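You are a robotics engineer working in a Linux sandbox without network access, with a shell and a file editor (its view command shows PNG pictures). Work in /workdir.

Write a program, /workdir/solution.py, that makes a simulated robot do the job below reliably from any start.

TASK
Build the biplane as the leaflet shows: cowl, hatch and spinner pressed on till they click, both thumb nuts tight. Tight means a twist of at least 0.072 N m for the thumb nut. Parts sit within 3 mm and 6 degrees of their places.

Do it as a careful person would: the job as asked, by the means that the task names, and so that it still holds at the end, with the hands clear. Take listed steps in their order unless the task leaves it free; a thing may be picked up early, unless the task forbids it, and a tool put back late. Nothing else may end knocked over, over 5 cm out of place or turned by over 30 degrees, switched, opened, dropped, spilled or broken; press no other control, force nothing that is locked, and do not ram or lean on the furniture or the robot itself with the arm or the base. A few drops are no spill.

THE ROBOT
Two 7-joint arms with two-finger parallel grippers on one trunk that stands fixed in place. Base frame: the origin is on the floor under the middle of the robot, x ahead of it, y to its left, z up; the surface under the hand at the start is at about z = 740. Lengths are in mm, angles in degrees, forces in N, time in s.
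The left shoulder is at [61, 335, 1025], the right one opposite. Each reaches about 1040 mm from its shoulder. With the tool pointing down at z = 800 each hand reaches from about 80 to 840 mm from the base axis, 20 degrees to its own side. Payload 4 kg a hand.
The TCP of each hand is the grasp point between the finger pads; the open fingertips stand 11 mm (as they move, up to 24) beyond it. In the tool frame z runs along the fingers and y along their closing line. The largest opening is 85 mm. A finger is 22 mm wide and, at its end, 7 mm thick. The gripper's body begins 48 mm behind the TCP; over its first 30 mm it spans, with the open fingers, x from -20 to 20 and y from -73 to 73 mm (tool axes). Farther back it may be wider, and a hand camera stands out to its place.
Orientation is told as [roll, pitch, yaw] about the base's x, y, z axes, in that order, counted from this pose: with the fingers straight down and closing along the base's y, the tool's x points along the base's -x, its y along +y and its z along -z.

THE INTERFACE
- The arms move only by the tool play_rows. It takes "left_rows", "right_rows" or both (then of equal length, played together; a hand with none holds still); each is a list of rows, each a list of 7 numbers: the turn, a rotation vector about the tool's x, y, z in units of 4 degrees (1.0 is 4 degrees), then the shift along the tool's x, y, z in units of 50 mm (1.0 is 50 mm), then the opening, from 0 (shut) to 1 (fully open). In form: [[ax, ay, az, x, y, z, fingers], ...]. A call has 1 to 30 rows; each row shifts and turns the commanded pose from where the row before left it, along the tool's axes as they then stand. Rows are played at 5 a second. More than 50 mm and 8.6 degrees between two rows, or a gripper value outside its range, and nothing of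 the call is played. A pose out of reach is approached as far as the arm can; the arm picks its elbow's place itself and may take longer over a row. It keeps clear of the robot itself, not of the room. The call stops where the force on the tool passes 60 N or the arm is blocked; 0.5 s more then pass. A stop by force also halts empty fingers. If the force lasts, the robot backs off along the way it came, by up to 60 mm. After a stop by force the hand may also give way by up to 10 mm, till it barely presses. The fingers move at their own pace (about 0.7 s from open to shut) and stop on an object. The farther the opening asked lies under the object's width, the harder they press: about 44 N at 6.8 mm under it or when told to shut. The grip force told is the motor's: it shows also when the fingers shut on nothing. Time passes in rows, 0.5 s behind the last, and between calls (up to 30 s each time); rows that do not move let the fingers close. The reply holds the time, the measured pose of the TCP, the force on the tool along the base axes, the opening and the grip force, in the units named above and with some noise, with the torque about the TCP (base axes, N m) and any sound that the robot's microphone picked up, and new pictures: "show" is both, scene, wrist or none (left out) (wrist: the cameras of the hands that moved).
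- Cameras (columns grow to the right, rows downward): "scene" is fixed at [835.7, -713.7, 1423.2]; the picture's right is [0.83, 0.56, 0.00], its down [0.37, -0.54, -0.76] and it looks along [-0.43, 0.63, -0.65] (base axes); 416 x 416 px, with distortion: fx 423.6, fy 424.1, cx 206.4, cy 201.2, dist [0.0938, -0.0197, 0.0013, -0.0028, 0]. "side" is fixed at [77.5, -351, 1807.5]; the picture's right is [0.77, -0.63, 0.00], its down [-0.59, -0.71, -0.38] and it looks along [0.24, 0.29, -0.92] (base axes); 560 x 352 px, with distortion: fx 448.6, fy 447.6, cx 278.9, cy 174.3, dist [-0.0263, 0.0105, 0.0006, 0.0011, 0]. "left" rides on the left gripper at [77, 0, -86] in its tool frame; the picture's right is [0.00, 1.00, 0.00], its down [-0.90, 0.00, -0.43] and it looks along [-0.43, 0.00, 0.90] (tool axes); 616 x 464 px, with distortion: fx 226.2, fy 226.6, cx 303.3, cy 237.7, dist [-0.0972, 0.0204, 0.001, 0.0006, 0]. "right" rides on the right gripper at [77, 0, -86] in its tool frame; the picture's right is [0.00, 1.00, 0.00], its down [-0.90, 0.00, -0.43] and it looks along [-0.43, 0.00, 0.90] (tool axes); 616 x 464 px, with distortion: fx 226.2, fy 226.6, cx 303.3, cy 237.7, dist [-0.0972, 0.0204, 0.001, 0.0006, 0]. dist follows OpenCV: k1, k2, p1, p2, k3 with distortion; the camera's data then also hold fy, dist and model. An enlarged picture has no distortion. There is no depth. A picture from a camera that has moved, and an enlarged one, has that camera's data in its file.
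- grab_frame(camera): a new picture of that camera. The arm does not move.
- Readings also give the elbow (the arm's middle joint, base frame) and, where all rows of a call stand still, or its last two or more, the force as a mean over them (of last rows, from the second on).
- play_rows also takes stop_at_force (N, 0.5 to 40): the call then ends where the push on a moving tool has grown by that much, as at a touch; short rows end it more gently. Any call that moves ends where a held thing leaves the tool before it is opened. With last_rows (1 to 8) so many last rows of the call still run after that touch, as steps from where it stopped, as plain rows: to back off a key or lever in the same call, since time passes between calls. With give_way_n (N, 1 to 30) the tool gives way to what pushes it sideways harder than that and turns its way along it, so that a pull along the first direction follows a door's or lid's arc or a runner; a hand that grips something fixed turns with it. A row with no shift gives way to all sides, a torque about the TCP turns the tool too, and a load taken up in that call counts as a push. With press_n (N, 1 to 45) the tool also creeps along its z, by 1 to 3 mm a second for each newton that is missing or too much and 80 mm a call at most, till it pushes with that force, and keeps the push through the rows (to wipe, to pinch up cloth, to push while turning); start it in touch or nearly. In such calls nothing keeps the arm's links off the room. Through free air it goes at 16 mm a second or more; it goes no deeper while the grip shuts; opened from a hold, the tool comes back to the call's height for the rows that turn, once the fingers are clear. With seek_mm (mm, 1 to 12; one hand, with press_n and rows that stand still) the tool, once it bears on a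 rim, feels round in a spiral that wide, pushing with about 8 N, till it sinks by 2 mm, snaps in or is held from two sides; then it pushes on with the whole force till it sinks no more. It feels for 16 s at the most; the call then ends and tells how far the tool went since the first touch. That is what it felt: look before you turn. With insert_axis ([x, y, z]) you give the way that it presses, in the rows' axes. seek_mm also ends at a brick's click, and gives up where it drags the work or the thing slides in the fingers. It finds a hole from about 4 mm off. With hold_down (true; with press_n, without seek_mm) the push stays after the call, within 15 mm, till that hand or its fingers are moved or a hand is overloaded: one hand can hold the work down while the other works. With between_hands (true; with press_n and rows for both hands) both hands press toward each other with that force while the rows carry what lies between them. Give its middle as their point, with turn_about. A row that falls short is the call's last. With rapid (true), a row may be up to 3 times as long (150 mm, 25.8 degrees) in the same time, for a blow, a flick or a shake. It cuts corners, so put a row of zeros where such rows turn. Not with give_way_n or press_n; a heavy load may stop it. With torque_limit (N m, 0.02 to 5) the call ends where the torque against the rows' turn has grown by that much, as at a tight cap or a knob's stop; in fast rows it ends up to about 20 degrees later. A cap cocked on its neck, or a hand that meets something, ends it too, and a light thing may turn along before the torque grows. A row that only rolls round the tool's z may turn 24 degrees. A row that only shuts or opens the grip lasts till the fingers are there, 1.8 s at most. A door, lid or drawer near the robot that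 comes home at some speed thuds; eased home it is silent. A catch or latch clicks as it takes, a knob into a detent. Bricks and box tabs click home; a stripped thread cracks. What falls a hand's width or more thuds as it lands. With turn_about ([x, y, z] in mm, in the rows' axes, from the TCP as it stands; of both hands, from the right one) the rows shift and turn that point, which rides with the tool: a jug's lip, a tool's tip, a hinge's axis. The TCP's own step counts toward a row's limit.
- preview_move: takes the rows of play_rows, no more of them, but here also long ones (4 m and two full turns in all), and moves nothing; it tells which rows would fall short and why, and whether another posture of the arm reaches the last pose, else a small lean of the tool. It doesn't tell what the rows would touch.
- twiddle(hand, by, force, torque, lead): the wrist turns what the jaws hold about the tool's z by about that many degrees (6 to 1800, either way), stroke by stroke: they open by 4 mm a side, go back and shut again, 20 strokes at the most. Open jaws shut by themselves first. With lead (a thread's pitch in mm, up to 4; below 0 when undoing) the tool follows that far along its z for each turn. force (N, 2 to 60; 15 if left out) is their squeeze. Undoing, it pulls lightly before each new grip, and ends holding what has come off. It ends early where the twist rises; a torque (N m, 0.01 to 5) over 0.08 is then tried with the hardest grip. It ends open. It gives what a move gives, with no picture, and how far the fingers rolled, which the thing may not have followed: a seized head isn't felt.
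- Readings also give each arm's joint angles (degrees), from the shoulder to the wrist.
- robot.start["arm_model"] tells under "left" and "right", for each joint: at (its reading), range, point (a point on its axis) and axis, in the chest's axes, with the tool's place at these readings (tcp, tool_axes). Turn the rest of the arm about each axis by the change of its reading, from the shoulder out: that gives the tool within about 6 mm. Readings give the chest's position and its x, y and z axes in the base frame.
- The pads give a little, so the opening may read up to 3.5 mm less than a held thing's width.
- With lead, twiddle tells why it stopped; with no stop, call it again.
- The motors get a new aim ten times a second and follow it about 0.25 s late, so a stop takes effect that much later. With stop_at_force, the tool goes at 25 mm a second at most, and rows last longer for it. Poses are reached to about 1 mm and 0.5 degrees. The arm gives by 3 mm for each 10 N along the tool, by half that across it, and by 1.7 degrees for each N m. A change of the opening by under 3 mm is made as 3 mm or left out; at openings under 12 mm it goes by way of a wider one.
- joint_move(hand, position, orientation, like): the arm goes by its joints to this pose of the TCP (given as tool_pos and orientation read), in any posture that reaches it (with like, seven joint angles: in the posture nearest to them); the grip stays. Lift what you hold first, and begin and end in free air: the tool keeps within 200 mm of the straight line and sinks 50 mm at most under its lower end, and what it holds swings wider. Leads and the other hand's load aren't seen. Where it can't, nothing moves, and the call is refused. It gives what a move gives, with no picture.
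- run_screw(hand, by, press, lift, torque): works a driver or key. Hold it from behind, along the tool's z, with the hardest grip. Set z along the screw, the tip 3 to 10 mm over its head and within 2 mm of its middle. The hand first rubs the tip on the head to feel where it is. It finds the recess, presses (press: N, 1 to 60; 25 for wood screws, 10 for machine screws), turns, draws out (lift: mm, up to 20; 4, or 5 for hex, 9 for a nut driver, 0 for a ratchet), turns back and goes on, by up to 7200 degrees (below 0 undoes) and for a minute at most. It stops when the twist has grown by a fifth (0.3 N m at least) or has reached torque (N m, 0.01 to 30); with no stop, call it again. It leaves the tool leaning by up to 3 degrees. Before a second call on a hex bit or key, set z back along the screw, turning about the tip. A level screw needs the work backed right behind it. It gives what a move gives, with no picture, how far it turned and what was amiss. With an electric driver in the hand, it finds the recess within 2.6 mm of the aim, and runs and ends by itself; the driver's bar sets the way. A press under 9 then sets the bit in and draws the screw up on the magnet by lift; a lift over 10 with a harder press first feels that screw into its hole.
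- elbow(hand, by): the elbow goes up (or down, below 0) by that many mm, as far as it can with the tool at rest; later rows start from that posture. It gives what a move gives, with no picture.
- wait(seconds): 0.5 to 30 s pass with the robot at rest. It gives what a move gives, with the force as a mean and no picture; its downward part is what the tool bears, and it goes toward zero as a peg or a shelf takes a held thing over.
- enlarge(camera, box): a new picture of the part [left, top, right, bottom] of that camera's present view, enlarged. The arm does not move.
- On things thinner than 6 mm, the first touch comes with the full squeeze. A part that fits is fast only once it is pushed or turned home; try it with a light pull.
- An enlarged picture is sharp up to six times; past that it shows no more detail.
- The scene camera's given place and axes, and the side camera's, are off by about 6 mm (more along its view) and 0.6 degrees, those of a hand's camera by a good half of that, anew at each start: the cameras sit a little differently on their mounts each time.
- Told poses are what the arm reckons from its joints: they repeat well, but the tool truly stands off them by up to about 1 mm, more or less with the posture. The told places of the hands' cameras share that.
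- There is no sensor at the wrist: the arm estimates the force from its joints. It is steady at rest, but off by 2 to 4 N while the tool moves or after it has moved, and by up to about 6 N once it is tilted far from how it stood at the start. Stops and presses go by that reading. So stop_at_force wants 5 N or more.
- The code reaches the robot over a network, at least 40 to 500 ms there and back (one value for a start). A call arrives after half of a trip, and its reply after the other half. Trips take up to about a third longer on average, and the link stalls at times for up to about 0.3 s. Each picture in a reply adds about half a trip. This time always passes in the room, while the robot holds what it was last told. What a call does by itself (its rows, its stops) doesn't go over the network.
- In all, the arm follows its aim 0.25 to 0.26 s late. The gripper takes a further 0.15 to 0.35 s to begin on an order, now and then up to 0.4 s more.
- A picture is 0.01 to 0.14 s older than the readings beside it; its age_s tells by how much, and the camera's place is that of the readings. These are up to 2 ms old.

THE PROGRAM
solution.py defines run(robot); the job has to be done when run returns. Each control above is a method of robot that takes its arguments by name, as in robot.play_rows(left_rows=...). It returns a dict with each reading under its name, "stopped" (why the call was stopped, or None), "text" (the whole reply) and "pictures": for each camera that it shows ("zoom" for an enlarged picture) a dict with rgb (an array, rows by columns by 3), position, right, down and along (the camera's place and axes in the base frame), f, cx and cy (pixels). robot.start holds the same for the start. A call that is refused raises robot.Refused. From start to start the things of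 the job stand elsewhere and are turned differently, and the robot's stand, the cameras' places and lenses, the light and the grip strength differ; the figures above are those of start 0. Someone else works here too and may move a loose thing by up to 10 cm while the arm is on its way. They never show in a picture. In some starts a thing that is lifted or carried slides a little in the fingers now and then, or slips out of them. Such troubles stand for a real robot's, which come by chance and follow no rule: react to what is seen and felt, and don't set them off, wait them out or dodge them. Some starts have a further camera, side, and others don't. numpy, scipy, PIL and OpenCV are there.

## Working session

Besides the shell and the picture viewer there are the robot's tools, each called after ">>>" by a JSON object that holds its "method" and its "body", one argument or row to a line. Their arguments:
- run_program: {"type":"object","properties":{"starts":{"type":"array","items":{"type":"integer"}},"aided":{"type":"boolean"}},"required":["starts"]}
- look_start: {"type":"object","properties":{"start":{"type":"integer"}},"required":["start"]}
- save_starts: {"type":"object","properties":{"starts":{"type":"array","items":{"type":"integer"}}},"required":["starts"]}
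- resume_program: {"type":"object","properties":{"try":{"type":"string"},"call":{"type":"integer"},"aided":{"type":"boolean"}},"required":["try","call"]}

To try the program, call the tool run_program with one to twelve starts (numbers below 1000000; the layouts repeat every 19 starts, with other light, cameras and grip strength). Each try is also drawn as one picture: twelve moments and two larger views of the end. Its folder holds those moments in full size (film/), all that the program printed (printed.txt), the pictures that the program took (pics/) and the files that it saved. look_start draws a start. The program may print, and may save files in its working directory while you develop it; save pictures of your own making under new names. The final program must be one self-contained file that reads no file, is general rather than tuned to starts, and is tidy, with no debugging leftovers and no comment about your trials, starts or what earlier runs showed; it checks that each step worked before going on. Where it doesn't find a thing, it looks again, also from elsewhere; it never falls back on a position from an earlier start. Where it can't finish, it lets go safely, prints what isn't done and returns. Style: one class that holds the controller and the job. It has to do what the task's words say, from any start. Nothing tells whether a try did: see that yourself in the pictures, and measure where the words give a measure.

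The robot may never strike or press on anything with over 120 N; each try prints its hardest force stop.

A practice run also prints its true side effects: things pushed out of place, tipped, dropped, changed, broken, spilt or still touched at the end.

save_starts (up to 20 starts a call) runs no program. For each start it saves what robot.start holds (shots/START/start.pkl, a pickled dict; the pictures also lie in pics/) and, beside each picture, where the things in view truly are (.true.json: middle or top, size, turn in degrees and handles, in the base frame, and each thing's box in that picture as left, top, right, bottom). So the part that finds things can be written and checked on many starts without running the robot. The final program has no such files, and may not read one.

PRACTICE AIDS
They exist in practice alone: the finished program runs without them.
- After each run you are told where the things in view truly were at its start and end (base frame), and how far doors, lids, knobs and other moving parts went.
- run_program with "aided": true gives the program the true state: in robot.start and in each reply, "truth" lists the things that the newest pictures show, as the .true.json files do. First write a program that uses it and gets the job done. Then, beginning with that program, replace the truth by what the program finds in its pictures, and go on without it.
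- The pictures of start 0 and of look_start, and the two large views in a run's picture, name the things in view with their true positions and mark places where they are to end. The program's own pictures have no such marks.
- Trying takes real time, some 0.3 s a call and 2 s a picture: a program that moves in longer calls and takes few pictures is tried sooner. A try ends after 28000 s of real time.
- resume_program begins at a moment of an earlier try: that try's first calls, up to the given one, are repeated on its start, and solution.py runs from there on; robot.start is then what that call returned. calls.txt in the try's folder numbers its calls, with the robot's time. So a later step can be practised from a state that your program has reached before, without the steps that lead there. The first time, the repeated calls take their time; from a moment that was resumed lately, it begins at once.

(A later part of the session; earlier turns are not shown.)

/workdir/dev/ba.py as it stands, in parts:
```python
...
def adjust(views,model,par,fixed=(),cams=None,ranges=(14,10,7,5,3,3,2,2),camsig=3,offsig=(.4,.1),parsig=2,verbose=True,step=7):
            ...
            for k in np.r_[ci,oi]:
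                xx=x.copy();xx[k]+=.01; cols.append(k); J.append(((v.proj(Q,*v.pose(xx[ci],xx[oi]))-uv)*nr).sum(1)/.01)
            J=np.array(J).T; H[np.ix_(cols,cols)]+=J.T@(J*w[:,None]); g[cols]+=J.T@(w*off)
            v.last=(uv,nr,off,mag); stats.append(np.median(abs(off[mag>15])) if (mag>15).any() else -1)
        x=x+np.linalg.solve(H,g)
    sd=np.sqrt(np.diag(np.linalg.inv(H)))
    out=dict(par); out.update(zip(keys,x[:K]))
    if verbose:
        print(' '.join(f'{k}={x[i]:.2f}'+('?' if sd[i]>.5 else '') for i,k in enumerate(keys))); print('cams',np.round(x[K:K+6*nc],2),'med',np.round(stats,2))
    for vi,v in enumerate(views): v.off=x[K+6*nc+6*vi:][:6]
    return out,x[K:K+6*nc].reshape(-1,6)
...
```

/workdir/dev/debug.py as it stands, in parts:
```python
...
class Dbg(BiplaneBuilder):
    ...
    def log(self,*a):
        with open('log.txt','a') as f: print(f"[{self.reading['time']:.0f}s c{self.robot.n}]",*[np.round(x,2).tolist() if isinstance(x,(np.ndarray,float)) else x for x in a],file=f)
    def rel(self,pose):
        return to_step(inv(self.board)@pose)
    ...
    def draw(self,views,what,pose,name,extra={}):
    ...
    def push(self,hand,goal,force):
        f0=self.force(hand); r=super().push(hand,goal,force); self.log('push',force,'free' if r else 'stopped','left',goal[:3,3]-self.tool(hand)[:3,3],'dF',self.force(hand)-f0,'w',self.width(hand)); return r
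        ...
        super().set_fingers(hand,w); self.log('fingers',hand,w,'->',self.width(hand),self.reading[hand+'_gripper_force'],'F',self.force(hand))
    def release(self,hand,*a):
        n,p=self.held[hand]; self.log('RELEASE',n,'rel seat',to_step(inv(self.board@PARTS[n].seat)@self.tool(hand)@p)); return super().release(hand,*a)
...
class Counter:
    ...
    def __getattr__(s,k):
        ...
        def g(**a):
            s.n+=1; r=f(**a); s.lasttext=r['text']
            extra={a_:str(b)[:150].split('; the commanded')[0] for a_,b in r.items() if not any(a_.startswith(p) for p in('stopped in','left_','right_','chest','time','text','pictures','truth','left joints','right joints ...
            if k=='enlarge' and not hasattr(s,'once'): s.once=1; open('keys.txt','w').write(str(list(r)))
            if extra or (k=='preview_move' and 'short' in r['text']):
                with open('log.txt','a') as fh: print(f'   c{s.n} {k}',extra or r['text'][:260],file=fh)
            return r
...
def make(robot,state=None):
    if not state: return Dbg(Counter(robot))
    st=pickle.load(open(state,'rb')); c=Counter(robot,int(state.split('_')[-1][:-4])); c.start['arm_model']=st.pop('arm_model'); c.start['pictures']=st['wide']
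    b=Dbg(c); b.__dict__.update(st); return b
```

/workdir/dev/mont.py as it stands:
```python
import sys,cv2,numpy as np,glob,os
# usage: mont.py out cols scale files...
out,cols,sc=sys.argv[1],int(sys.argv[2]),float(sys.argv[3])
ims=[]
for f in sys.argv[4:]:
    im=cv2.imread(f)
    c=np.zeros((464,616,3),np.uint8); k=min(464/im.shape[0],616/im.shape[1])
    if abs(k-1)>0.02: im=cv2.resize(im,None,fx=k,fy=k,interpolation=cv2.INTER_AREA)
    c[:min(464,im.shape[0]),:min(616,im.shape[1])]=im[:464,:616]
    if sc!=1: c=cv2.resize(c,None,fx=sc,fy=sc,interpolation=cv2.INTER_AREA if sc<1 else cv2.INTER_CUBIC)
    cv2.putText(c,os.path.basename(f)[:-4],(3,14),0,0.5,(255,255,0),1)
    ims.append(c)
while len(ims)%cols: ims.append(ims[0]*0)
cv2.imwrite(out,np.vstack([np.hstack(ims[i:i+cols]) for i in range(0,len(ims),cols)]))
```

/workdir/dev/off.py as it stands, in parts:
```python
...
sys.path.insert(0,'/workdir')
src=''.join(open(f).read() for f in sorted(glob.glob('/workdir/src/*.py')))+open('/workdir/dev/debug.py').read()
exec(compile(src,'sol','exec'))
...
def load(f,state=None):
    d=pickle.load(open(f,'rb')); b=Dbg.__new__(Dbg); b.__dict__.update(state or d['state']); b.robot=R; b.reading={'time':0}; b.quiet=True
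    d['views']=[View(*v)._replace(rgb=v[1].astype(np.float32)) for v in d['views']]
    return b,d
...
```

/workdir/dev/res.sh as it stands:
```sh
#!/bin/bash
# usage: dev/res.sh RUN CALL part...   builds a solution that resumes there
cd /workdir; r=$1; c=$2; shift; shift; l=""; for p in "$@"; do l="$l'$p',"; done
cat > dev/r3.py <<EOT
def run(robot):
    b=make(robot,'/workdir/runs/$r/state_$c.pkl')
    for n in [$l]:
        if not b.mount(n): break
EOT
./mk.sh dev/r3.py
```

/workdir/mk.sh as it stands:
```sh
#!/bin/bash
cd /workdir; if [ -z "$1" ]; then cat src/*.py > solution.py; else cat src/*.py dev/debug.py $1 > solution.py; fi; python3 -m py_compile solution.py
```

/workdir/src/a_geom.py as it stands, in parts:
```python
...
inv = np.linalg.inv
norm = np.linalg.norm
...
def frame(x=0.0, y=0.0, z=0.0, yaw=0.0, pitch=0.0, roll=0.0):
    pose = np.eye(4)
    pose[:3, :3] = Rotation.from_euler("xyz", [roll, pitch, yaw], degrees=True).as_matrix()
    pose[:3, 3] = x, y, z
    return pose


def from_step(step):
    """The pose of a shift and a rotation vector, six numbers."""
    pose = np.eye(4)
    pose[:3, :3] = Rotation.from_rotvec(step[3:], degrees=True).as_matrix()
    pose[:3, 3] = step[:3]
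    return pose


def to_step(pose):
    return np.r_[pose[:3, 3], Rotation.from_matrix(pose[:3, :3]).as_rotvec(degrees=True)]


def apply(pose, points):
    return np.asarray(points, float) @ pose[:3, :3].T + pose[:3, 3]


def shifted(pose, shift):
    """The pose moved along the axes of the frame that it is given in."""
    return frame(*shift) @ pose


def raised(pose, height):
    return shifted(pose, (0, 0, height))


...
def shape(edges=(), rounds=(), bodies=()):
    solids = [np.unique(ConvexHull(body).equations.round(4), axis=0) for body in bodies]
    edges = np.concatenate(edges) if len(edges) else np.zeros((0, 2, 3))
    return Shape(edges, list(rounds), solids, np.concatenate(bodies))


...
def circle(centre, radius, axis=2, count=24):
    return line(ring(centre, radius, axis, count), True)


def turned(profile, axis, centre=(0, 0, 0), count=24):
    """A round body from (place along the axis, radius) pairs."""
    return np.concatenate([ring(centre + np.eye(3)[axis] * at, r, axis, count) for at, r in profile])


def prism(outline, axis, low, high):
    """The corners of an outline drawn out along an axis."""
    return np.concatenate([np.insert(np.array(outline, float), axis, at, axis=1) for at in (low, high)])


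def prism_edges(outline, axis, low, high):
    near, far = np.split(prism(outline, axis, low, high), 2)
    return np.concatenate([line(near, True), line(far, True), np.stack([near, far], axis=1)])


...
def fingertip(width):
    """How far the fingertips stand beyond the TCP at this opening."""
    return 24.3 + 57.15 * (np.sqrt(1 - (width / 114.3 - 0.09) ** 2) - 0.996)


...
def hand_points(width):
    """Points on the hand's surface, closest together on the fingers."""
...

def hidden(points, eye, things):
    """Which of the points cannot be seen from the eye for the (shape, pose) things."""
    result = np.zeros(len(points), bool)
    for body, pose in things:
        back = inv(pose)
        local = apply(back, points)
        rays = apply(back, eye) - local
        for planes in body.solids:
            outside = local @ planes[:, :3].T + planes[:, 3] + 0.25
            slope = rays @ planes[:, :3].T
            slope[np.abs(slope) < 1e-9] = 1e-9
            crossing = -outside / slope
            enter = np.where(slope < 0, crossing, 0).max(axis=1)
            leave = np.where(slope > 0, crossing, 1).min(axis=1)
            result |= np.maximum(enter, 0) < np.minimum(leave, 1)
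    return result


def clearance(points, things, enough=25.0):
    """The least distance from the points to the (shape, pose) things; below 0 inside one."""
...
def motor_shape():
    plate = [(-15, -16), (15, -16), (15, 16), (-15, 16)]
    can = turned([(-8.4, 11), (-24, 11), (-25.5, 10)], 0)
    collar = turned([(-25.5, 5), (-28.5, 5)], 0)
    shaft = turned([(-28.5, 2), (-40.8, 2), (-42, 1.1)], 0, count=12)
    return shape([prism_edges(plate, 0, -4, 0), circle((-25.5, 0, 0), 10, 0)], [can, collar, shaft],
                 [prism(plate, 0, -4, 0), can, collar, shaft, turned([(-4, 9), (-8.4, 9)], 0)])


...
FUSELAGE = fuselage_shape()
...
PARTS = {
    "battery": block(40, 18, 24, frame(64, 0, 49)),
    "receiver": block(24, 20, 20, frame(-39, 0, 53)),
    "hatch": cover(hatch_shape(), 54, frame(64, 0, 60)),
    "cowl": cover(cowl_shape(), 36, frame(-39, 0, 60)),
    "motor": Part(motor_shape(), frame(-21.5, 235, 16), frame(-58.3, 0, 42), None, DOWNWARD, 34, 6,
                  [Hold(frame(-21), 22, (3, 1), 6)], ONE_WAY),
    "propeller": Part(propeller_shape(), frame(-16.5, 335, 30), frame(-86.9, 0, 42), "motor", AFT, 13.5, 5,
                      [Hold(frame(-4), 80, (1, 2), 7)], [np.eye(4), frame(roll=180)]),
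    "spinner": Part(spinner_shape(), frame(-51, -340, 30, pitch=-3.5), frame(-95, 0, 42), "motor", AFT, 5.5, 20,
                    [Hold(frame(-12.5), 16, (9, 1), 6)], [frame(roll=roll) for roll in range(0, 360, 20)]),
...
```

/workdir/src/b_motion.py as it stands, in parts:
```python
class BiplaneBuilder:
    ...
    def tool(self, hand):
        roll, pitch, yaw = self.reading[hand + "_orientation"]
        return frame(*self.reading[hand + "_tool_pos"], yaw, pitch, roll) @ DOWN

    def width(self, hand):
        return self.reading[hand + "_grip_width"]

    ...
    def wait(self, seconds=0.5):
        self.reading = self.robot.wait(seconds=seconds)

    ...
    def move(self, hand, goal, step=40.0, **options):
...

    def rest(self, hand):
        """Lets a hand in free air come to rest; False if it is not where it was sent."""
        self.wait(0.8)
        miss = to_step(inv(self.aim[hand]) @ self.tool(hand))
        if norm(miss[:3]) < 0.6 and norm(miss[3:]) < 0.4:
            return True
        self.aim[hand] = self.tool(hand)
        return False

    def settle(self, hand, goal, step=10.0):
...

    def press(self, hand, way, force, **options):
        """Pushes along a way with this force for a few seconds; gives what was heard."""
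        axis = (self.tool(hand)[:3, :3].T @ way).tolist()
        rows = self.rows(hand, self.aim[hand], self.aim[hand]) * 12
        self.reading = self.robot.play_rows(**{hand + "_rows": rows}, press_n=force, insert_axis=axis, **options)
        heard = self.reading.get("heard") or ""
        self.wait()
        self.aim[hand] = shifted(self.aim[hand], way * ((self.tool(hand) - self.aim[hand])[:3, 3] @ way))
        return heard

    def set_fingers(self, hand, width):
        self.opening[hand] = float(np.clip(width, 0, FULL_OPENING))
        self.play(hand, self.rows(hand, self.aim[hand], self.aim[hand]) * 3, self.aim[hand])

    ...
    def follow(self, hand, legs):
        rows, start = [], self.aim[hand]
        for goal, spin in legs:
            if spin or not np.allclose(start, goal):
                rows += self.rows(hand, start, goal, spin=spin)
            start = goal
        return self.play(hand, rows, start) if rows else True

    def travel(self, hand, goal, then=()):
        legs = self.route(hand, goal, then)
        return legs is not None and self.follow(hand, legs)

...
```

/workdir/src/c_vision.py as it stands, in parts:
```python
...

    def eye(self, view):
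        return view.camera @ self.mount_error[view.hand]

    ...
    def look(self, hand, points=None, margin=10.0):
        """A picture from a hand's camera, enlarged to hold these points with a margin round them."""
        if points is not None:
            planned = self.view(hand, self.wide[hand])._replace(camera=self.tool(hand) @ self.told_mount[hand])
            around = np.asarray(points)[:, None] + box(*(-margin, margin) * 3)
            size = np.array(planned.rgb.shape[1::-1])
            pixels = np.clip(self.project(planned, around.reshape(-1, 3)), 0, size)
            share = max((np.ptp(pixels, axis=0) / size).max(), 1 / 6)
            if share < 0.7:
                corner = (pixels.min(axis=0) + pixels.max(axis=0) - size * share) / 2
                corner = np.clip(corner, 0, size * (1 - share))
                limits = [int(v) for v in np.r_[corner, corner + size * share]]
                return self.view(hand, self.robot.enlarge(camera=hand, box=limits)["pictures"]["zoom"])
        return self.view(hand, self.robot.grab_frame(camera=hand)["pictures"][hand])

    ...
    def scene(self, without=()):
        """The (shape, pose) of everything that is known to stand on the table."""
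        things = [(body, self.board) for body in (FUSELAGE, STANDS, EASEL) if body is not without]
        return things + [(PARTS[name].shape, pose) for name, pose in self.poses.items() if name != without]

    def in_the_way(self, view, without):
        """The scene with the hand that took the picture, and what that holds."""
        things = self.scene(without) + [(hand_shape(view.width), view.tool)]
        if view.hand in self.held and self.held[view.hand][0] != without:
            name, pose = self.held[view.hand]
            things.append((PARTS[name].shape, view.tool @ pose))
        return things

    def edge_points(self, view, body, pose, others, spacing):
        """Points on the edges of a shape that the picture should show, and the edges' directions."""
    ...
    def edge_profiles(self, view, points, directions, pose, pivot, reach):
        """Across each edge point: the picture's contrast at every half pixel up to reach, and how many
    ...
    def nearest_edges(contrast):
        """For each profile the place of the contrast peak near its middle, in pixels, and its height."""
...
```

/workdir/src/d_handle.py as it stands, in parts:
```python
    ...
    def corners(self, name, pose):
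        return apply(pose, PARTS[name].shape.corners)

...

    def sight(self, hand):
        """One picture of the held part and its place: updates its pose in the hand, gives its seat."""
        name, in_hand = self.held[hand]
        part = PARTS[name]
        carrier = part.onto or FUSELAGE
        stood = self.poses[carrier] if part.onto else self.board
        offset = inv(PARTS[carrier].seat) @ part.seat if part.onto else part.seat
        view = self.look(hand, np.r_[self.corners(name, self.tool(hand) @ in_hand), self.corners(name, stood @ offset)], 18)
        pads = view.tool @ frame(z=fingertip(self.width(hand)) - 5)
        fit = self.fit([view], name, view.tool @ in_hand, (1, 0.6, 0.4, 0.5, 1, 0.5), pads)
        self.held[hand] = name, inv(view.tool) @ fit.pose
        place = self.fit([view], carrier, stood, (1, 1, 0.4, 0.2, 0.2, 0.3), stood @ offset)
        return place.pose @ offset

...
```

```bash
cd /workdir && cat runs/013_start0/keys.txt; cat runs/013_start0/log.txt; python3 dev/mont.py tmp/m.png 2 1.3 runs/013_start0/f00{5,6,7,8}*.jpg
```

```text
[186s c124] ==== MOUNT cowl
[189s c128] PLAN cowl left grip [0.0, 0.0, 2.5, 0.0, 0.0, 0.0] gap 16 10 from [175.68, 87.87, 0.44, 0.0, 0.0, -7.16] 1.4s
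[194s c130]   resync [0.32, 0.16, 0.62, 0.0, -0.0, 0.1]
[194s c131] fit1 cowl score 0.92 d [0.93, 0.49, 0.21, -0.01, -0.09, 0.05] sd [0.18, 0.1, 0.26, 0.28, 0.27, 0.31] 0.1s
[200s c134] fingers left 0 -> 38.1 43.9 F [0.4, -1.0, 0.6]
[206s c138]   resync [0.8, -0.04, 0.64, -0.1, -0.1, 0.06]
[206s c139] fit2 cowl score 0.90 d [0.03, 0.39, -0.47, 0.19, -0.28, -0.1] sd [0.24, 0.09, 0.27, 0.42, 0.39, 0.27] 0.0s
[206s c139] fit3 fus score 0.79 d [0.02, 0.92, 0.07, 0.03, -0.03, 0.01] sd [0.14, 0.08, 0.32, 0.18, 0.19, 0.12] 0.0s
[208s c141]   resync [-0.87, 0.0, 0.04, 0.42, 0.05, -0.04]
[211s c143]   resync [0.33, 0.2, -0.55, -0.28, -0.05, -0.04]
   c146 play_rows {'stopped': 'stopped in row 19 (left hand): the force on the tool changed by as much as was asked'}
[218s c147] push 6 stopped left [0.03, -0.0, -5.75] dF [-0.5, -1.8, 1.9] w 38.1
   c148 play_rows {'heard': 'snap'}
[222s c149] press 35 {} 'snap' moved [0.2, -0.6, -1.7] F [-3.4, 7.6, 34.6] w 38.1
[222s c149] RELEASE cowl rel seat [0.3, 0.36, 0.12, 0.11, -0.28, 0.14]
[224s c150] fingers left 48 -> 48.1 0.1 F [0.2, 0.3, 2.7]
[228s c152]   resync [0.15, -0.09, 17.1, 0.02, 0.15, -0.04]
[228s c153] fit4 cowl score 0.96 d [-0.44, -0.1, 1.38, -0.15, 0.19, -0.19] sd [0.22, 0.14, 0.29, 0.54, 0.35, 0.24] 0.1s
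[228s c153] ==== DONE cowl True rel seat [-0.15, 0.26, 1.5, -0.04, -0.09, -0.04]
[228s c153] CHECKPOINT cowl call 153
[228s c153] ==== MOUNT motor
[228s c155] PLAN motor left grip [-21.0, 0.0, -6.0, 0.0, 0.0, 0.0] gap 16 10 from [-21.5, 235.0, 16.0, 0.0, 0.0, 0.0] 0.7s
[233s c157]   resync [-0.89, 0.07, -0.52, -0.1, -0.3, 0.06]
[233s c158] fit5 motor score 0.55 d [1.56, 0.44, 0.03, 0.01, 0.0, -0.12] sd [0.23, 0.15, 0.29, 0.29, 0.3, 0.38] 0.1s
[238s c161] fingers left 0 -> 21.9 43.8 F [0.3, -0.4, 0.3]
[244s c165]   resync [0.89, -0.43, -0.14, 0.1, 0.2, 0.06]
[244s c166] fit6 motor score 0.73 d [1.06, 0.23, -0.01, 0.0, -0.08, 0.06] sd [0.24, 0.1, 0.35, 0.5, 0.58, 0.38] 0.0s
[244s c166] fit7 fus score 0.00 d [-0.0, 0.0, 0.0, 0.0, 0.0, -0.0] sd [1.0, 1.0, 0.4, 0.2, 0.2, 0.3] 0.0s
[247s c168]   resync [-1.03, -0.4, -0.35, 0.1, 0.02, 0.12]
[249s c170]   resync [0.27, 1.0, -0.05, 0.1, 0.12, 0.12]
[251s c172]   resync [0.07, -0.4, 0.15, -0.1, -0.28, -0.38]
   c173 play_rows {'stopped': 'stopped in row 26 (left hand): the force on the tool changed by as much as was asked'}
[258s c174] push 6 stopped left [0.07, 0.6, -6.15] dF [-0.8, 0.4, 2.0] w 21.9
[258s c174] RELEASE motor rel seat [-0.05, -0.48, 2.18, 0.4, -0.08, -0.02]
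[260s c175] fingers left 32 -> 32.1 0.0 F [-1.0, 0.3, 1.4]
[263s c177]   resync [-0.19, -0.46, -0.29, -0.3, 0.2, 0.4]
[263s c178] fit8 motor score 0.70 d [-0.01, -0.04, 0.69, -0.14, -0.51, 0.12] sd [0.36, 0.16, 0.68, 0.87, 0.82, 0.39] 0.1s
[263s c178] ==== DONE motor True rel seat [-0.06, -0.53, 2.87, 0.26, -0.59, 0.1]
[263s c178] CHECKPOINT motor call 178cat: runs/013_start0/keys.txt: No such file or directory
```

View /workdir/tmp/m.png

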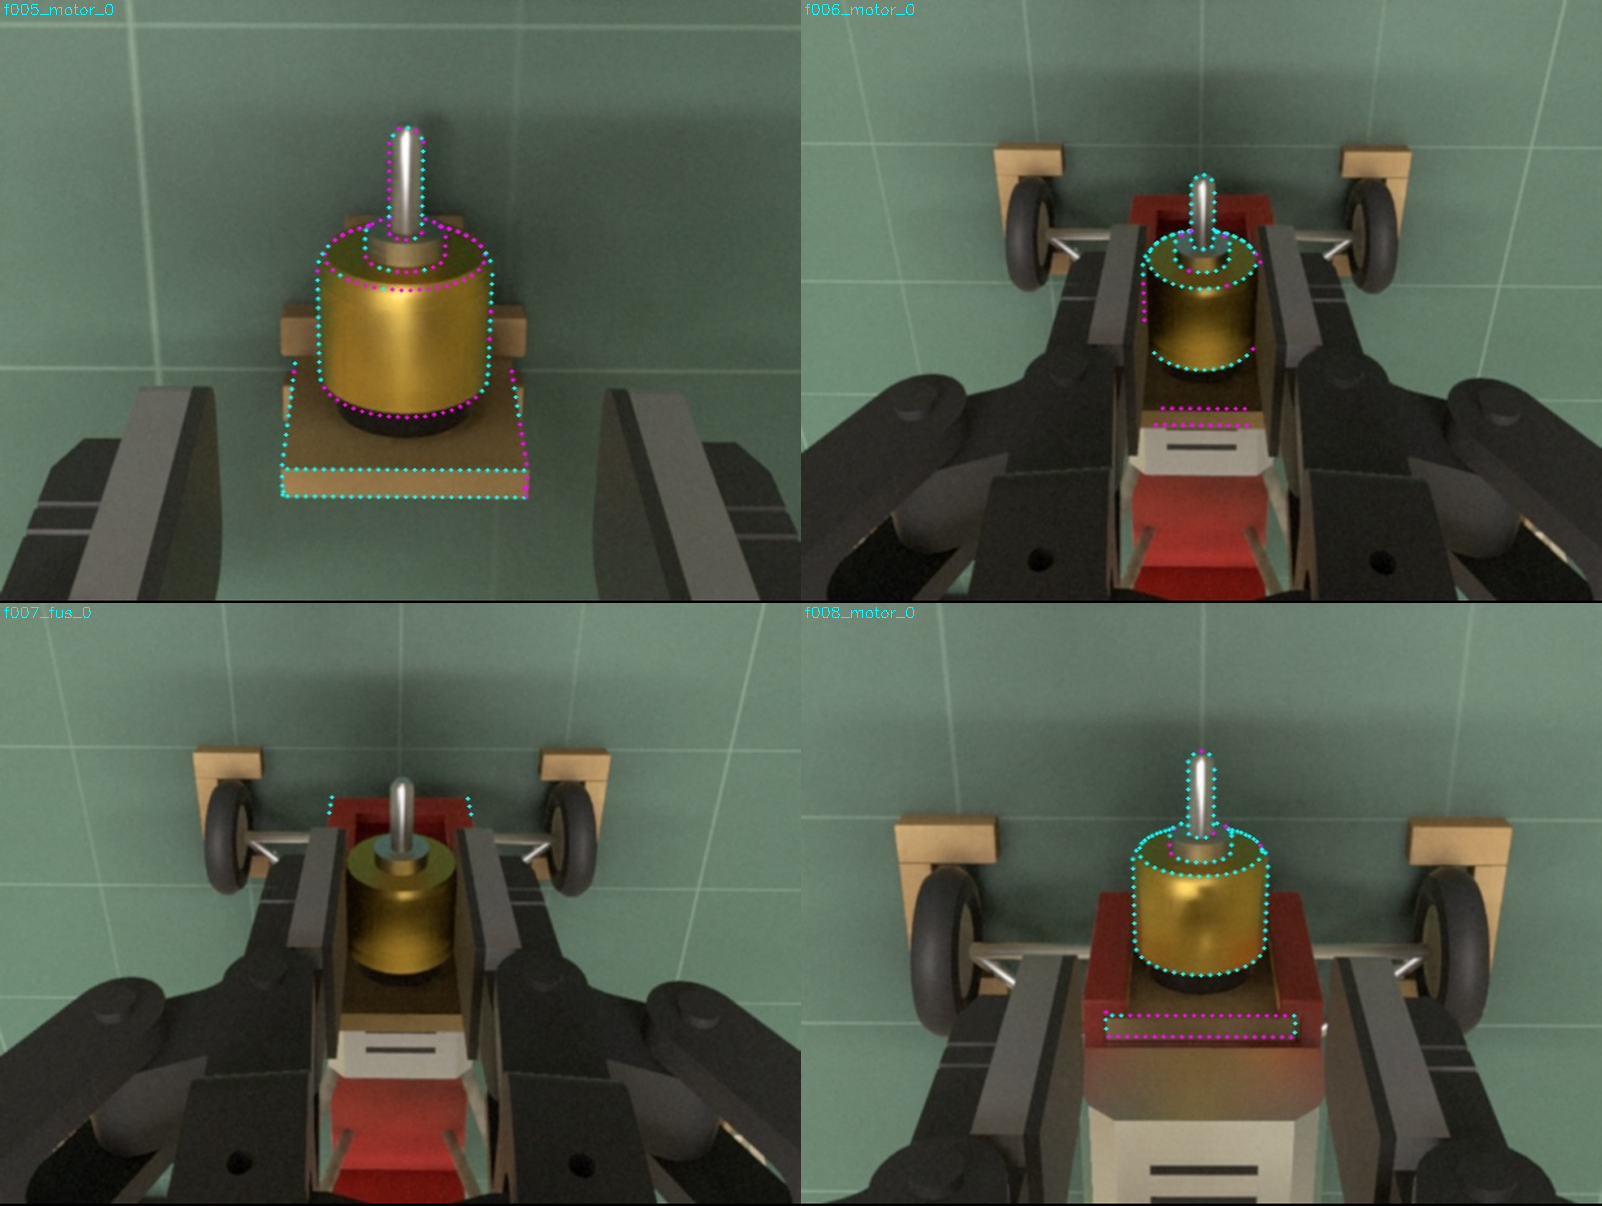

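```bash
cd /workdir && cat > dev/tune.py <<'EOF'
exec(open('/workdir/dev/off.py').read())
from scipy.spatial import cKDTree
np.set_printoptions(suppress=True,precision=2,linewidth=150)
def tune(name,fn,par,files,fixed=(),sig=1.0,reaches=(8,6,5,4,3,2,2),spread=None,out='tmp/m.png',cols=3,poses={}):
    keys=[k for k in par if k not in fixed]; x=np.array([par[k] for k in keys],float); x0=x.copy(); K=len(keys)
    mk=lambda x:fn(type('P',(),dict(par,**dict(zip(keys,x)))))
    D=[]
    for i,f in enumerate(files):
        b,d=load(f); d['pose0']=poses.get(i,d['pose']); d['step']=np.zeros(6); d['pv']=d['pose0'] if d['pivot'] is None else d['pivot']; D.append((b,d))
    for reach in reaches:
        n=K+6*len(D); H=np.zeros((n,n)); g=np.zeros(n); H[:K,:K]=np.eye(K)/sig**2; g[:K]=(x0-x)/sig**2; sh=mk(x); sc=[]
        pert=[mk(x+.15*e) for e in np.eye(K)]
        for i,(b,d) in enumerate(D):
            sp=np.array(spread or d['spread'],float); idx=np.r_[:K,K+6*i:K+6*i+6]; H[idx[K:],idx[K:]]+=sp**-2; g[idx[K:]]-=d['step']/sp**2
            pose=d['pv']@from_step(d['step'])@inv(d['pv'])@d['pose0']; d['cur']=pose
            for v in d['views']:
                P,T=b.edge_points(v,sh,pose,b.in_the_way(v,name),4); c,J=b.edge_profiles(v,P,T,pose,d['pv'],reach); off,h=b.nearest_edges(c)
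                Jm=J[:,:3]@d['pv'][:3,:3].T@pose[:3,:3]; Jp=[]
                for s2 in pert:
                    Q,_=b.edge_points(v,s2._replace(solids=[]),pose,[],.5); dd,k=cKDTree(Q).query(P); dv=Q[k]-P; dv-=T*(dv*T).sum(1)[:,None]; Jp.append(np.where(dd<.6,(dv*Jm).sum(1)/.15,0))
                A=np.c_[np.array(Jp).T,J]; pm=norm(J[:,:3],axis=1); w=np.clip((h-4)/25,0,1)/(1+(2*off/reach)**2)**2*np.minimum(.4/pm,1)/(.1+(.05*pm)**2)
                H[np.ix_(idx,idx)]+=A.T@(A*w[:,None]); g[idx]+=A.T@(w*off); sc.append(np.mean((abs(off)<1.2)&(h>7)))
        s=np.linalg.solve(H,g); x+=s[:K]
        for i,(b,d) in enumerate(D): d['step']+=s[K+6*i:][:6]
    sd=np.sqrt(np.diag(inv(H))); print(' '.join(f'{k}={x[i]:.2f}'+('?' if sd[i]>.4*sig else '') for i,k in enumerate(keys))); print('scores',np.array(sc))
    PARTS[name]=PARTS[name]._replace(shape=mk(x)); os.system('rm -f tmp/t_*')
    for i,(b,d) in enumerate(D): print(i,'board',b.rel(d['cur']),'tool',to_step(inv(d['views'][0].tool)@d['cur'])[:3]); b.draw(d['views'],name,d['cur'],f'tmp/t_{i}')
    os.system(f'python3 dev/mont.py {out} {cols} 1 tmp/t_*.jpg')
    return dict(par,**dict(zip(keys,x)))
EOF
python3 - <<'EOF'
exec(open('dev/tune.py').read())
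def fn(p):
    plate = [(-p.w, -16), (p.w, -16), (p.w, p.h), (-p.w, p.h)]
    can = turned([(p.c0, p.r), (p.c1, p.r), (p.c2, p.r2)], 0)
    collar = turned([(p.c2, p.kr), (p.k, p.kr)], 0)
    shaft = turned([(p.k, p.sr), (p.s1, p.sr), (p.s2, p.sr2)], 0, count=12)
    return shape([prism_edges(plate, 0, p.t, 0), circle((p.c2, 0, 0), p.r2, 0)], [can, collar, shaft],
                 [prism(plate, 0, p.t, 0), can, collar, shaft, turned([(-4, 9), (p.c0, 9)], 0)])
tune('motor',fn,dict(w=15,h=16,t=-4,c0=-8.4,c1=-24,c2=-25.5,r=11,r2=10,k=-28.5,kr=5,sr=2,s1=-40.8,s2=-42,sr2=1.1),[f'runs/013_start0/f00{i}_motor.pkl' for i in (5,6,8)],fixed=['s2','h','r'],spread=(2,2,1,1,1,1))
EOF
```

```text
w=15.06 t=-4.12 c0=-8.98 c1=-23.97 c2=-26.14 r2=9.94 k=-29.16 kr=4.99 sr=1.95 s1=-41.36 sr2=0.96?
scores [0.91 0.84 0.93]
0 board [-20.2  235.52  16.66   0.11  -0.23  -0.03] tool [-21.46   0.35  63.12]
1 board [-59.67  -0.42  86.93  -0.09   0.11  -0.14] tool [-20.51   0.21  17.32]
2 board [-57.71  -0.53  44.81   0.07  -0.59   0.1 ] tool [-20.79  -0.01  62.58]
```

View /workdir/tmp/m.png

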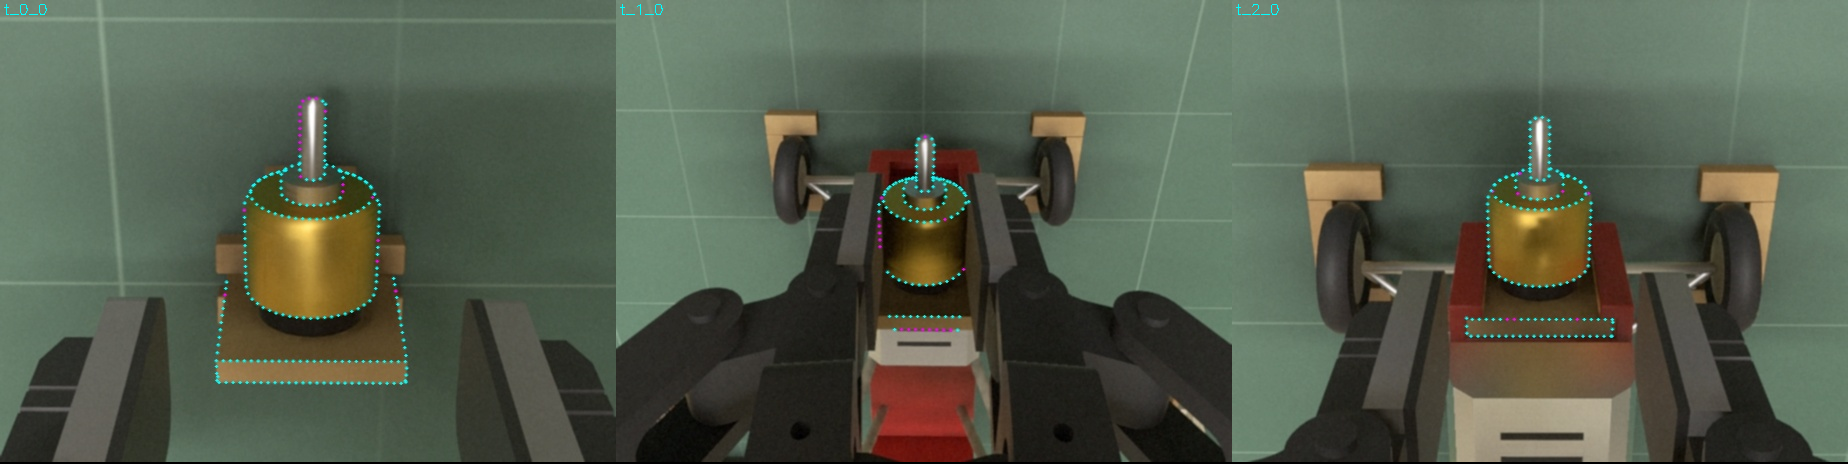

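```bash
cd /workdir && python3 - <<'EOF'
s=open('src/a_geom.py').read()
s=s.replace("[(-8.4, 11), (-24, 11), (-25.5, 10)]","[(-9, 11), (-24, 11), (-26, 10)]").replace("[(-25.5, 5), (-28.5, 5)]","[(-26, 5), (-29, 5)]").replace("[(-28.5, 2), (-40.8, 2), (-42, 1.1)]","[(-29, 2), (-41, 2), (-42, 1.1)]").replace("circle((-25.5, 0, 0), 10, 0)","circle((-26, 0, 0), 10, 0)").replace("(-8.4, 9)","(-9, 9)")
s=s.replace("frame(-21.5, 235, 16), frame(-58.3, 0, 42)","frame(-20.8, 235, 16), frame(-58.3, 0, 44)").replace("frame(-86.9, 0, 42)","frame(-87.3, 0, 44)").replace("frame(-95, 0, 42)","frame(-95.3, 0, 44)").replace("DOWNWARD, 34, 6","DOWNWARD, 32, 6")
open('src/a_geom.py','w').write(s)
EOF
cat > dev/r4.py <<'EOF'
def run(robot):
    b=make(robot,'/workdir/runs/013_start0/state_178.pkl'); h='left'
    b.move(h,raised(b.aim[h],80)); b.wait(1.5); b.aim[h]=b.tool(h)
    def rep(tag):
        out=[]
        for w in (0,0.5,0.5,1):
            if w: b.wait(w)
            out.append(to_step(inv(b.aim[h])@b.tool(h)).round(1).tolist())
        b.log(tag,*out)
    for d in [(0,0,-20),(0,0,-3),(0,0,-3),(0,.5,-3),(0,0,-3),(.5,0,0),(.5,0,0),(0,-.5,0),(0,-.5,0),(0,0,-3),(-20,0,0),(5,0,0),(3,0,0),(3,0,.5),(3,0,0),(0,0,-30)]:
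        b.move(h,shifted(b.aim[h],d),10 if norm(d)>10 else 1.5); rep(str(d))
    r=robot.enlarge(camera=h,box=[100,100,300,250]); b.log([k for k in r])
EOF
./mk.sh dev/r4.py
```

```text
(no output)
```

>>> {"method": "resume_program", "body": {
  "try": "runs/013_start0",
  "call": 178
}}

```text
start 0: the program ran to its end; ended at 344 s after 67 calls; force stops 0; side effects: none; picture: runs/014_start0/film.png
truly, at the start (base frame, mm): lower wing middle [543.0, 232.0, 768.0], turned -90.0 degrees; lower wing middle [463.0, -361.0, 768.0], turned -90.0 degrees; wing strut middle [476.0, 70.0, 799.0], turned -90.0 degrees; wing strut middle [476.0, -200.0, 799.0], turned -90.0 degrees; upper wing middle [543.0, -305.0, 768.0], turned -90.0 degrees; tailplane middle [464.0, 240.0, 766.0], turned -90.0 degrees; tail fin middle [545.0, 114.0, 781.0], turned -90.0 degrees; micro receiver middle [249.0, 130.0, 762.0], turned 160.0 degrees; two-cell battery middle [358.0, -392.0, 764.0], turned -167.0 degrees; nose motor middle [337.0, 170.0, 768.0], turned -90.0 degrees; small propeller middle [359.0, 270.0, 782.0], turned -90.0 degrees; thumb nut middle [276.0, -262.0, 758.0], turned 121.0 degrees; thumb nut middle [285.0, -307.0, 758.0], turned 47.0 degrees; top cowl middle [555.0, 23.0, 761.0], turned -97.0 degrees; canopy hatch middle [378.0, -231.0, 766.0], turned -68.0 degrees; spinner cone middle [319.0, -405.0, 781.0], turned -90.0 degrees
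truly, at the end (base frame, mm): lower wing middle [543.0, 231.0, 768.0], turned -90.0 degrees; lower wing middle [463.0, -361.0, 768.0], turned -90.0 degrees; wing strut middle [476.0, 70.0, 799.0], turned -90.0 degrees; wing strut middle [476.0, -200.0, 799.0], turned -90.0 degrees; upper wing middle [543.0, -305.0, 768.0], turned -90.0 degrees; tailplane middle [464.0, 240.0, 766.0], turned -90.0 degrees; tail fin middle [545.0, 114.0, 781.0], turned -90.0 degrees; micro receiver middle [340.0, -66.0, 815.0], turned -90.0 degrees; nose motor middle [300.0, -66.0, 796.0], turned -90.0 degrees; small propeller middle [359.0, 270.0, 782.0], turned -90.0 degrees; thumb nut middle [276.0, -262.0, 758.0], turned 121.0 degrees; thumb nut middle [285.0, -307.0, 758.0], turned 47.0 degrees; top cowl middle [340.0, -66.0, 821.0], turned -90.0 degrees; canopy hatch middle [443.0, -65.0, 826.0], turned -90.0 degrees; spinner cone middle [319.0, -405.0, 781.0], turned -90.0 degrees; biplane fuselage middle [437.0, -65.0, 816.0], turned -90.0 degrees
```

```bash
cd /workdir && sed 's/^\[[0-9]*s c[0-9]*\] //; s/-0\.0/0/g; s/0\.0/0/g; s/, /,/g' runs/014_start0/log.txt
```

```text
(0,0,-20) [0.5,-0.2,-0.1,0,0,0] [0.4,-0.2,-0.5,0,-0.1,0] [0.5,-0.2,-0.5,0,0,0] [0.5,-0.2,-0.5,0,0,0]
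(0,0,-3) [0.4,-0.1,0.3,0,0,0] [0.3,-0.2,0,0,-0.1,0] [0.3,-0.2,0,0,0,0] [0.3,-0.2,0,0,0,0]
(0,0,-3) [0.4,-0.2,-0.3,0,-0.1,0] [0.4,-0.2,-0.3,0,0,0] [0.4,-0.2,-0.3,0,0,0] [0.4,-0.2,-0.3,0,0,0]
(0,0.5,-3) [-0.2,0,-0.1,0,0,0] [-0.3,0,-0.3,0,-0.1,0] [-0.3,0,-0.3,0,0,0] [-0.3,-0.1,-0.3,0,0,0]
(0,0,-3) [-0.4,0.4,0.2,0,-0.1,0] [-0.2,0.3,0.2,0,0,0] [-0.3,0.3,0.2,0,0,0] [-0.3,0.3,0.2,0,0,0]
(0.5,0,0) [0.3,0.3,0.2,0,0,0] [0.3,0.3,0.2,0,0,0] [0.3,0.3,0.2,0,0,0] [0.3,0.3,0.2,0,0,0]
(0.5,0,0) [0.8,0.3,0.2,0,0,0] [0.2,0.1,0.1,0,0,0] [0.1,0.1,0,0,-0.1,0] [0.2,0.1,0,0,0,0]
(0,-0.5,0) [0.1,0.6,0,0,0,0] [0.1,0.6,0,0,0,0] [0.1,0.6,0,0,0,0] [0.1,0.6,0,0,0,0]
(0,-0.5,0) [-0.3,0.3,-0.1,0,0,0] [-0.3,0.4,-0.1,0,0,0] [-0.3,0.4,-0.1,0,0,0] [-0.3,0.4,-0.1,0,0,0]
(0,0,-3) [-0.4,0.3,0.2,0,-0.1,0] [-0.4,0.3,0,0,-0.1,0] [-0.4,0.3,0.1,0,0,0] [-0.4,0.3,0,0,-0.1,0]
(-20,0,0) [0.3,0.5,0.1,0,-0.1,0] [0.1,0.6,0.2,0,0,0] [0.1,0.6,0.1,0,0,0] [0.1,0.6,0.1,0,0,0]
(5,0,0) [0.7,0.1,-0.1,0,0,0] [0.7,0.1,-0.2,0,-0.1,0] [0.7,0.1,-0.1,0,0,0] [0.7,0.1,-0.1,0,0,0]
(3,0,0) [0.7,0.2,-0.6,0,0,0] [0.9,0.2,-0.6,0,-0.1,0] [0.9,0.2,-0.6,0,0,0] [0.9,0.2,-0.6,0,0,0]
(3,0,0.5) [0.3,-0.2,-0.1,0,0,0] [0.4,-0.2,-0.1,0,-0.1,0] [0.4,-0.2,-0.1,0,0,0] [0.4,-0.2,-0.1,0,-0.1,0]
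(3,0,0) [0.3,-0.3,-0.1,0,0,0] [0.5,-0.3,-0.1,0,-0.1,0] [0.4,-0.3,-0.1,0,-0.1,0] [0.4,-0.3,-0.1,0,0,0]
(0,0,-30) [0.4,-0.4,0.1,0,0,0] [0.2,-0.3,-0.3,0,-0.1,0] [0.3,-0.3,-0.3,0,0,0] [0.3,-0.3,-0.3,0,0,0]
['stopped','text','2.76 times; it has an f,cx and cy of its own','pictures']
```

```bash
cd /workdir && python3 - <<'EOF'
s=open('src/b_motion.py').read()
old=s[s.index("    def rest("):s.index("    def set_fingers(")]
s=s.replace(old,'''    def rest(self, hand):
        """Lets a hand in free air come to rest, and learns from what it misses its aim by."""
        self.wait()
        miss = to_step(inv(self.aim[hand]) @ self.tool(hand))
        near = norm(miss[:3]) < 1.3 and norm(miss[3:]) < 0.6
        self.aim[hand] = self.aim[hand] @ from_step(miss * (0.5 if near else 1))
        return near

''')
open('src/b_motion.py','w').write(s)
s=open('src/d_handle.py').read()
old=s[s.index("    def sight("):s.index("    def release(")]
s=s.replace(old,'''    def carrier(self, name):
        """What takes a part, that thing's pose, and the part's seat in its frame."""
        part = PARTS[name]
        if part.onto:
            return part.onto, self.poses[part.onto], inv(PARTS[part.onto].seat) @ part.seat
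        return FUSELAGE, self.board, part.seat

    def lookout(self, hand, hover):
        """The pose near hover from which the held part hides least of its place."""
        name, in_hand = self.held[hand]
        carrier, stood, offset = self.carrier(name)
        body = PARTS[carrier].shape if isinstance(carrier, str) else carrier
        load = np.r_[hand_points(round(self.width(hand))), apply(in_hand, surface_points(PARTS[name].shape))]
        options = []
        for aside in ((0, 0, 0), (-40, 0, 0), (0, 45, 0), (0, -45, 0)):
            for height in range(0, 80, 10):
                path = [raised(hover @ frame(*np.multiply(aside, share)), height) for share in (0.3, 0.6, 1)]
                if all(clearance(apply(pose, load), self.scene(), 6) >= 5 for pose in path):
                    view = self.planned_view(hand, path[-1])
                    seen, _ = self.edge_points(view, body, stood, self.in_the_way(view, carrier), 2)
                    merit = np.exp(-norm(seen - offset[:3, 3], axis=1) / 30).sum()
                    options.append((merit * (1 if any(aside) else 1.5), path[-1]))
                    break
        return max(options, key=lambda option: option[0])[1] if options else hover

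    def sight_load(self, hand):
        """Measures how the held part sits in the fingers."""
        name, in_hand = self.held[hand]
        view = self.look(hand, self.corners(name, self.tool(hand) @ in_hand), 8)
        pads = view.tool @ frame(z=fingertip(self.width(hand)) - 5)
        fit = self.fit([view], name, view.tool @ in_hand, (1, 0.6, 0.4, 0.5, 1, 0.5), pads)
        self.held[hand] = name, inv(view.tool) @ fit.pose

    def sight_seat(self, hand, name):
        carrier, stood, offset = self.carrier(name)
        view = self.look(hand, self.corners(name, stood @ offset), 22)
        spread = (1, 1, 0.4, 0.2, 0.2, 0.3) if carrier is FUSELAGE else (1, 1, 0.4, 0.5, 0.5, 0.5)
        return self.fit([view], carrier, stood, spread, stood @ offset).pose @ offset

    def insert(self, hand, plan):
        name, in_hand = self.held[hand]
        part = PARTS[name]
        way = self.board[:3, :3] @ part.way
        hover = shifted(plan.target @ inv(in_hand), -way * (part.depth + 10))
        lookout = self.lookout(hand, hover)
        self.travel(hand, lookout)
        self.rest(hand)
        self.sight_load(hand)
        goal = self.sight_seat(hand, name) @ inv(self.held[hand][1])
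        hover = shifted(goal, -way * (part.depth + 8))
        self.follow(hand, [(raised(hover, max(0, lookout[2, 3] - hover[2, 3])), None), (hover, None)])
        for distance in (5, 2):
            self.rest(hand)
            self.move(hand, shifted(goal, -way * (part.depth + distance)), 2)
        self.rest(hand)
        self.push(hand, shifted(goal, way * 4), 6)
        if part.push > 10:
            self.push(hand, shifted(goal, way * 22), 35)
        left = (goal[:3, 3] - self.tool(hand)[:3, 3]) @ way
        self.move(hand, shifted(goal, -way * left), 5)
        return left

''')
open('src/d_handle.py','w').write(s)
s=open('src/c_vision.py').read()
s=s.replace('''            planned = self.view(hand, self.wide[hand])._replace(camera=self.tool(hand) @ self.told_mount[hand])
''','''            planned = self.planned_view(hand, self.tool(hand))
''').replace('''    def eye(self''','''    def planned_view(self, hand, tool):
        """What a picture from this pose of the tool would be like, but for what it shows."""
        return self.view(hand, self.wide[hand])._replace(camera=tool @ self.told_mount[hand], tool=tool)

    def eye(self''')
open('src/c_vision.py','w').write(s)
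s=open('src/a_geom.py').read()
s=s.replace('''def hidden(''','''def surface_points(body):
    """A shape's corners and points along its edges."""
    shares = np.linspace(0, 1, 12)[:, None, None]
    return np.r_[body.corners, (body.edges[:, 0] * shares + body.edges[:, 1] * (1 - shares)).reshape(-1, 3)]


def hidden(''')
open('src/a_geom.py','w').write(s)
s=open('dev/debug.py').read()
old=s[s.index("    def press("):s.index("    def rest(")]
s=s.replace(old,'''    def lookout(self,hand,hover):
        r=super().lookout(hand,hover); self.log('lookout',(r-hover)[:3,3]); return r
''').replace("            if k=='enlarge' and not hasattr(s,'once'): s.once=1; open('keys.txt','w').write(str(list(r)))\n","").replace("if not any(a_.startswith(p) for p in('stopped in',","if k!='enlarge' and not any(a_.startswith(p) for p in('stopped in',")
s=s.replace("if extra or (k=='preview_move' and 'short' in r['text']):","if 'as much as was asked' in extra.get('stopped',''): del extra['stopped']\n            if extra or (k=='preview_move' and 'short' in r['text']):")
open('dev/debug.py','w').write(s)
EOF
cat > dev/show.sh <<'EOF'
#!/bin/bash
# usage: dev/show.sh [cols scale]  log and fit pictures of the newest run
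cd /workdir; r=$(ls -d runs/* | tail -1); echo $r; sed 's/-0\.0\b/0/g; s/\b0\.0\b/0/g; s/, /,/g; s/ sd \[.*$//' $r/log.txt; python3 dev/mont.py tmp/m.png ${1:-3} ${2:-1} $(ls $r/f*.jpg | tail -${3:-9})
EOF
chmod +x dev/show.sh; dev/res.sh 013_start0 178 propeller
```

```text
(no output)
```

>>> {"method": "resume_program", "body": {
  "try": "runs/013_start0",
  "call": 178
}}

```text
start 0: the program ran to its end; ended at 300 s after 28 calls; force stops 0; side effects: none; picture: runs/015_start0/film.png
truly, at the start (base frame, mm): lower wing middle [543.0, 232.0, 768.0], turned -90.0 degrees; lower wing middle [463.0, -361.0, 768.0], turned -90.0 degrees; wing strut middle [476.0, 70.0, 799.0], turned -90.0 degrees; wing strut middle [476.0, -200.0, 799.0], turned -90.0 degrees; upper wing middle [543.0, -305.0, 768.0], turned -90.0 degrees; tailplane middle [464.0, 240.0, 766.0], turned -90.0 degrees; tail fin middle [545.0, 114.0, 781.0], turned -90.0 degrees; micro receiver middle [249.0, 130.0, 762.0], turned 160.0 degrees; two-cell battery middle [358.0, -392.0, 764.0], turned -167.0 degrees; nose motor middle [337.0, 170.0, 768.0], turned -90.0 degrees; small propeller middle [359.0, 270.0, 782.0], turned -90.0 degrees; thumb nut middle [276.0, -262.0, 758.0], turned 121.0 degrees; thumb nut middle [285.0, -307.0, 758.0], turned 47.0 degrees; top cowl middle [555.0, 23.0, 761.0], turned -97.0 degrees; canopy hatch middle [378.0, -231.0, 766.0], turned -68.0 degrees; spinner cone middle [319.0, -405.0, 781.0], turned -90.0 degrees
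truly, at the end (base frame, mm): lower wing middle [543.0, 231.0, 768.0], turned -90.0 degrees; lower wing middle [463.0, -361.0, 768.0], turned -90.0 degrees; wing strut middle [476.0, 70.0, 799.0], turned -90.0 degrees; wing strut middle [476.0, -200.0, 799.0], turned -90.0 degrees; upper wing middle [543.0, -305.0, 768.0], turned -90.0 degrees; tailplane middle [464.0, 240.0, 766.0], turned -90.0 degrees; tail fin middle [545.0, 114.0, 781.0], turned -90.0 degrees; nose motor middle [300.0, -66.0, 796.0], turned -90.0 degrees; small propeller middle [288.0, -66.0, 795.0], turned -90.0 degrees; thumb nut middle [276.0, -262.0, 758.0], turned 121.0 degrees; thumb nut middle [285.0, -307.0, 758.0], turned 47.0 degrees; top cowl middle [341.0, -66.0, 821.0], turned -90.0 degrees; canopy hatch middle [444.0, -66.0, 826.0], turned -90.0 degrees; spinner cone middle [319.0, -405.0, 781.0], turned -90.0 degrees; biplane fuselage middle [437.0, -66.0, 816.0], turned -90.0 degrees; biplane board middle [408.0, -65.0, 764.0], turned -90.0 degrees
```

```bash
cd /workdir && dev/show.sh 2 1.2
```

```text
runs/015_start0
[263s c178] ==== MOUNT propeller
[263s c180] PLAN propeller left grip [-4.0,0,-7.0,0,0,0] gap 16 10 from [-16.5,335.0,30.0,0,0,0] 0.6s
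[268s c183] fit1 propeller score 0.63 d [1.88,0.62,0.01,0,0,0.29]
[274s c186] fingers left 0 -> 79.7 43.5 F [0.3,-0.4,0.6]
[277s c188] lookout [0,0,0]
[282s c192] fit2 propeller score 0.70 d [0.08,0.19,0,0.01,-0.02,-0.01]
[282s c193] fit3 motor score 0.94 d [-0.11,0.13,0,0,-0.1,-0.08]
[295s c201] push 6 stopped left [2.08,0.24,0.22] dF [-1.1,-0.3,1.0] w 79.7
[296s c202] RELEASE propeller rel seat [1.72,-0.66,0.33,0.3,-0.42,0.35]
[297s c203] fingers left 90 -> 85.3 0 F [-0.9,0.1,-1.0]
[300s c206] fit4 propeller score 0.71 d [-0.86,-0.01,-1.17,0,-0.24,-0.01]
[300s c206] ==== DONE propeller True rel seat [0.87,-0.66,-0.85,0.3,-0.65,0.34]
[300s c206] CHECKPOINT propeller call 206
```

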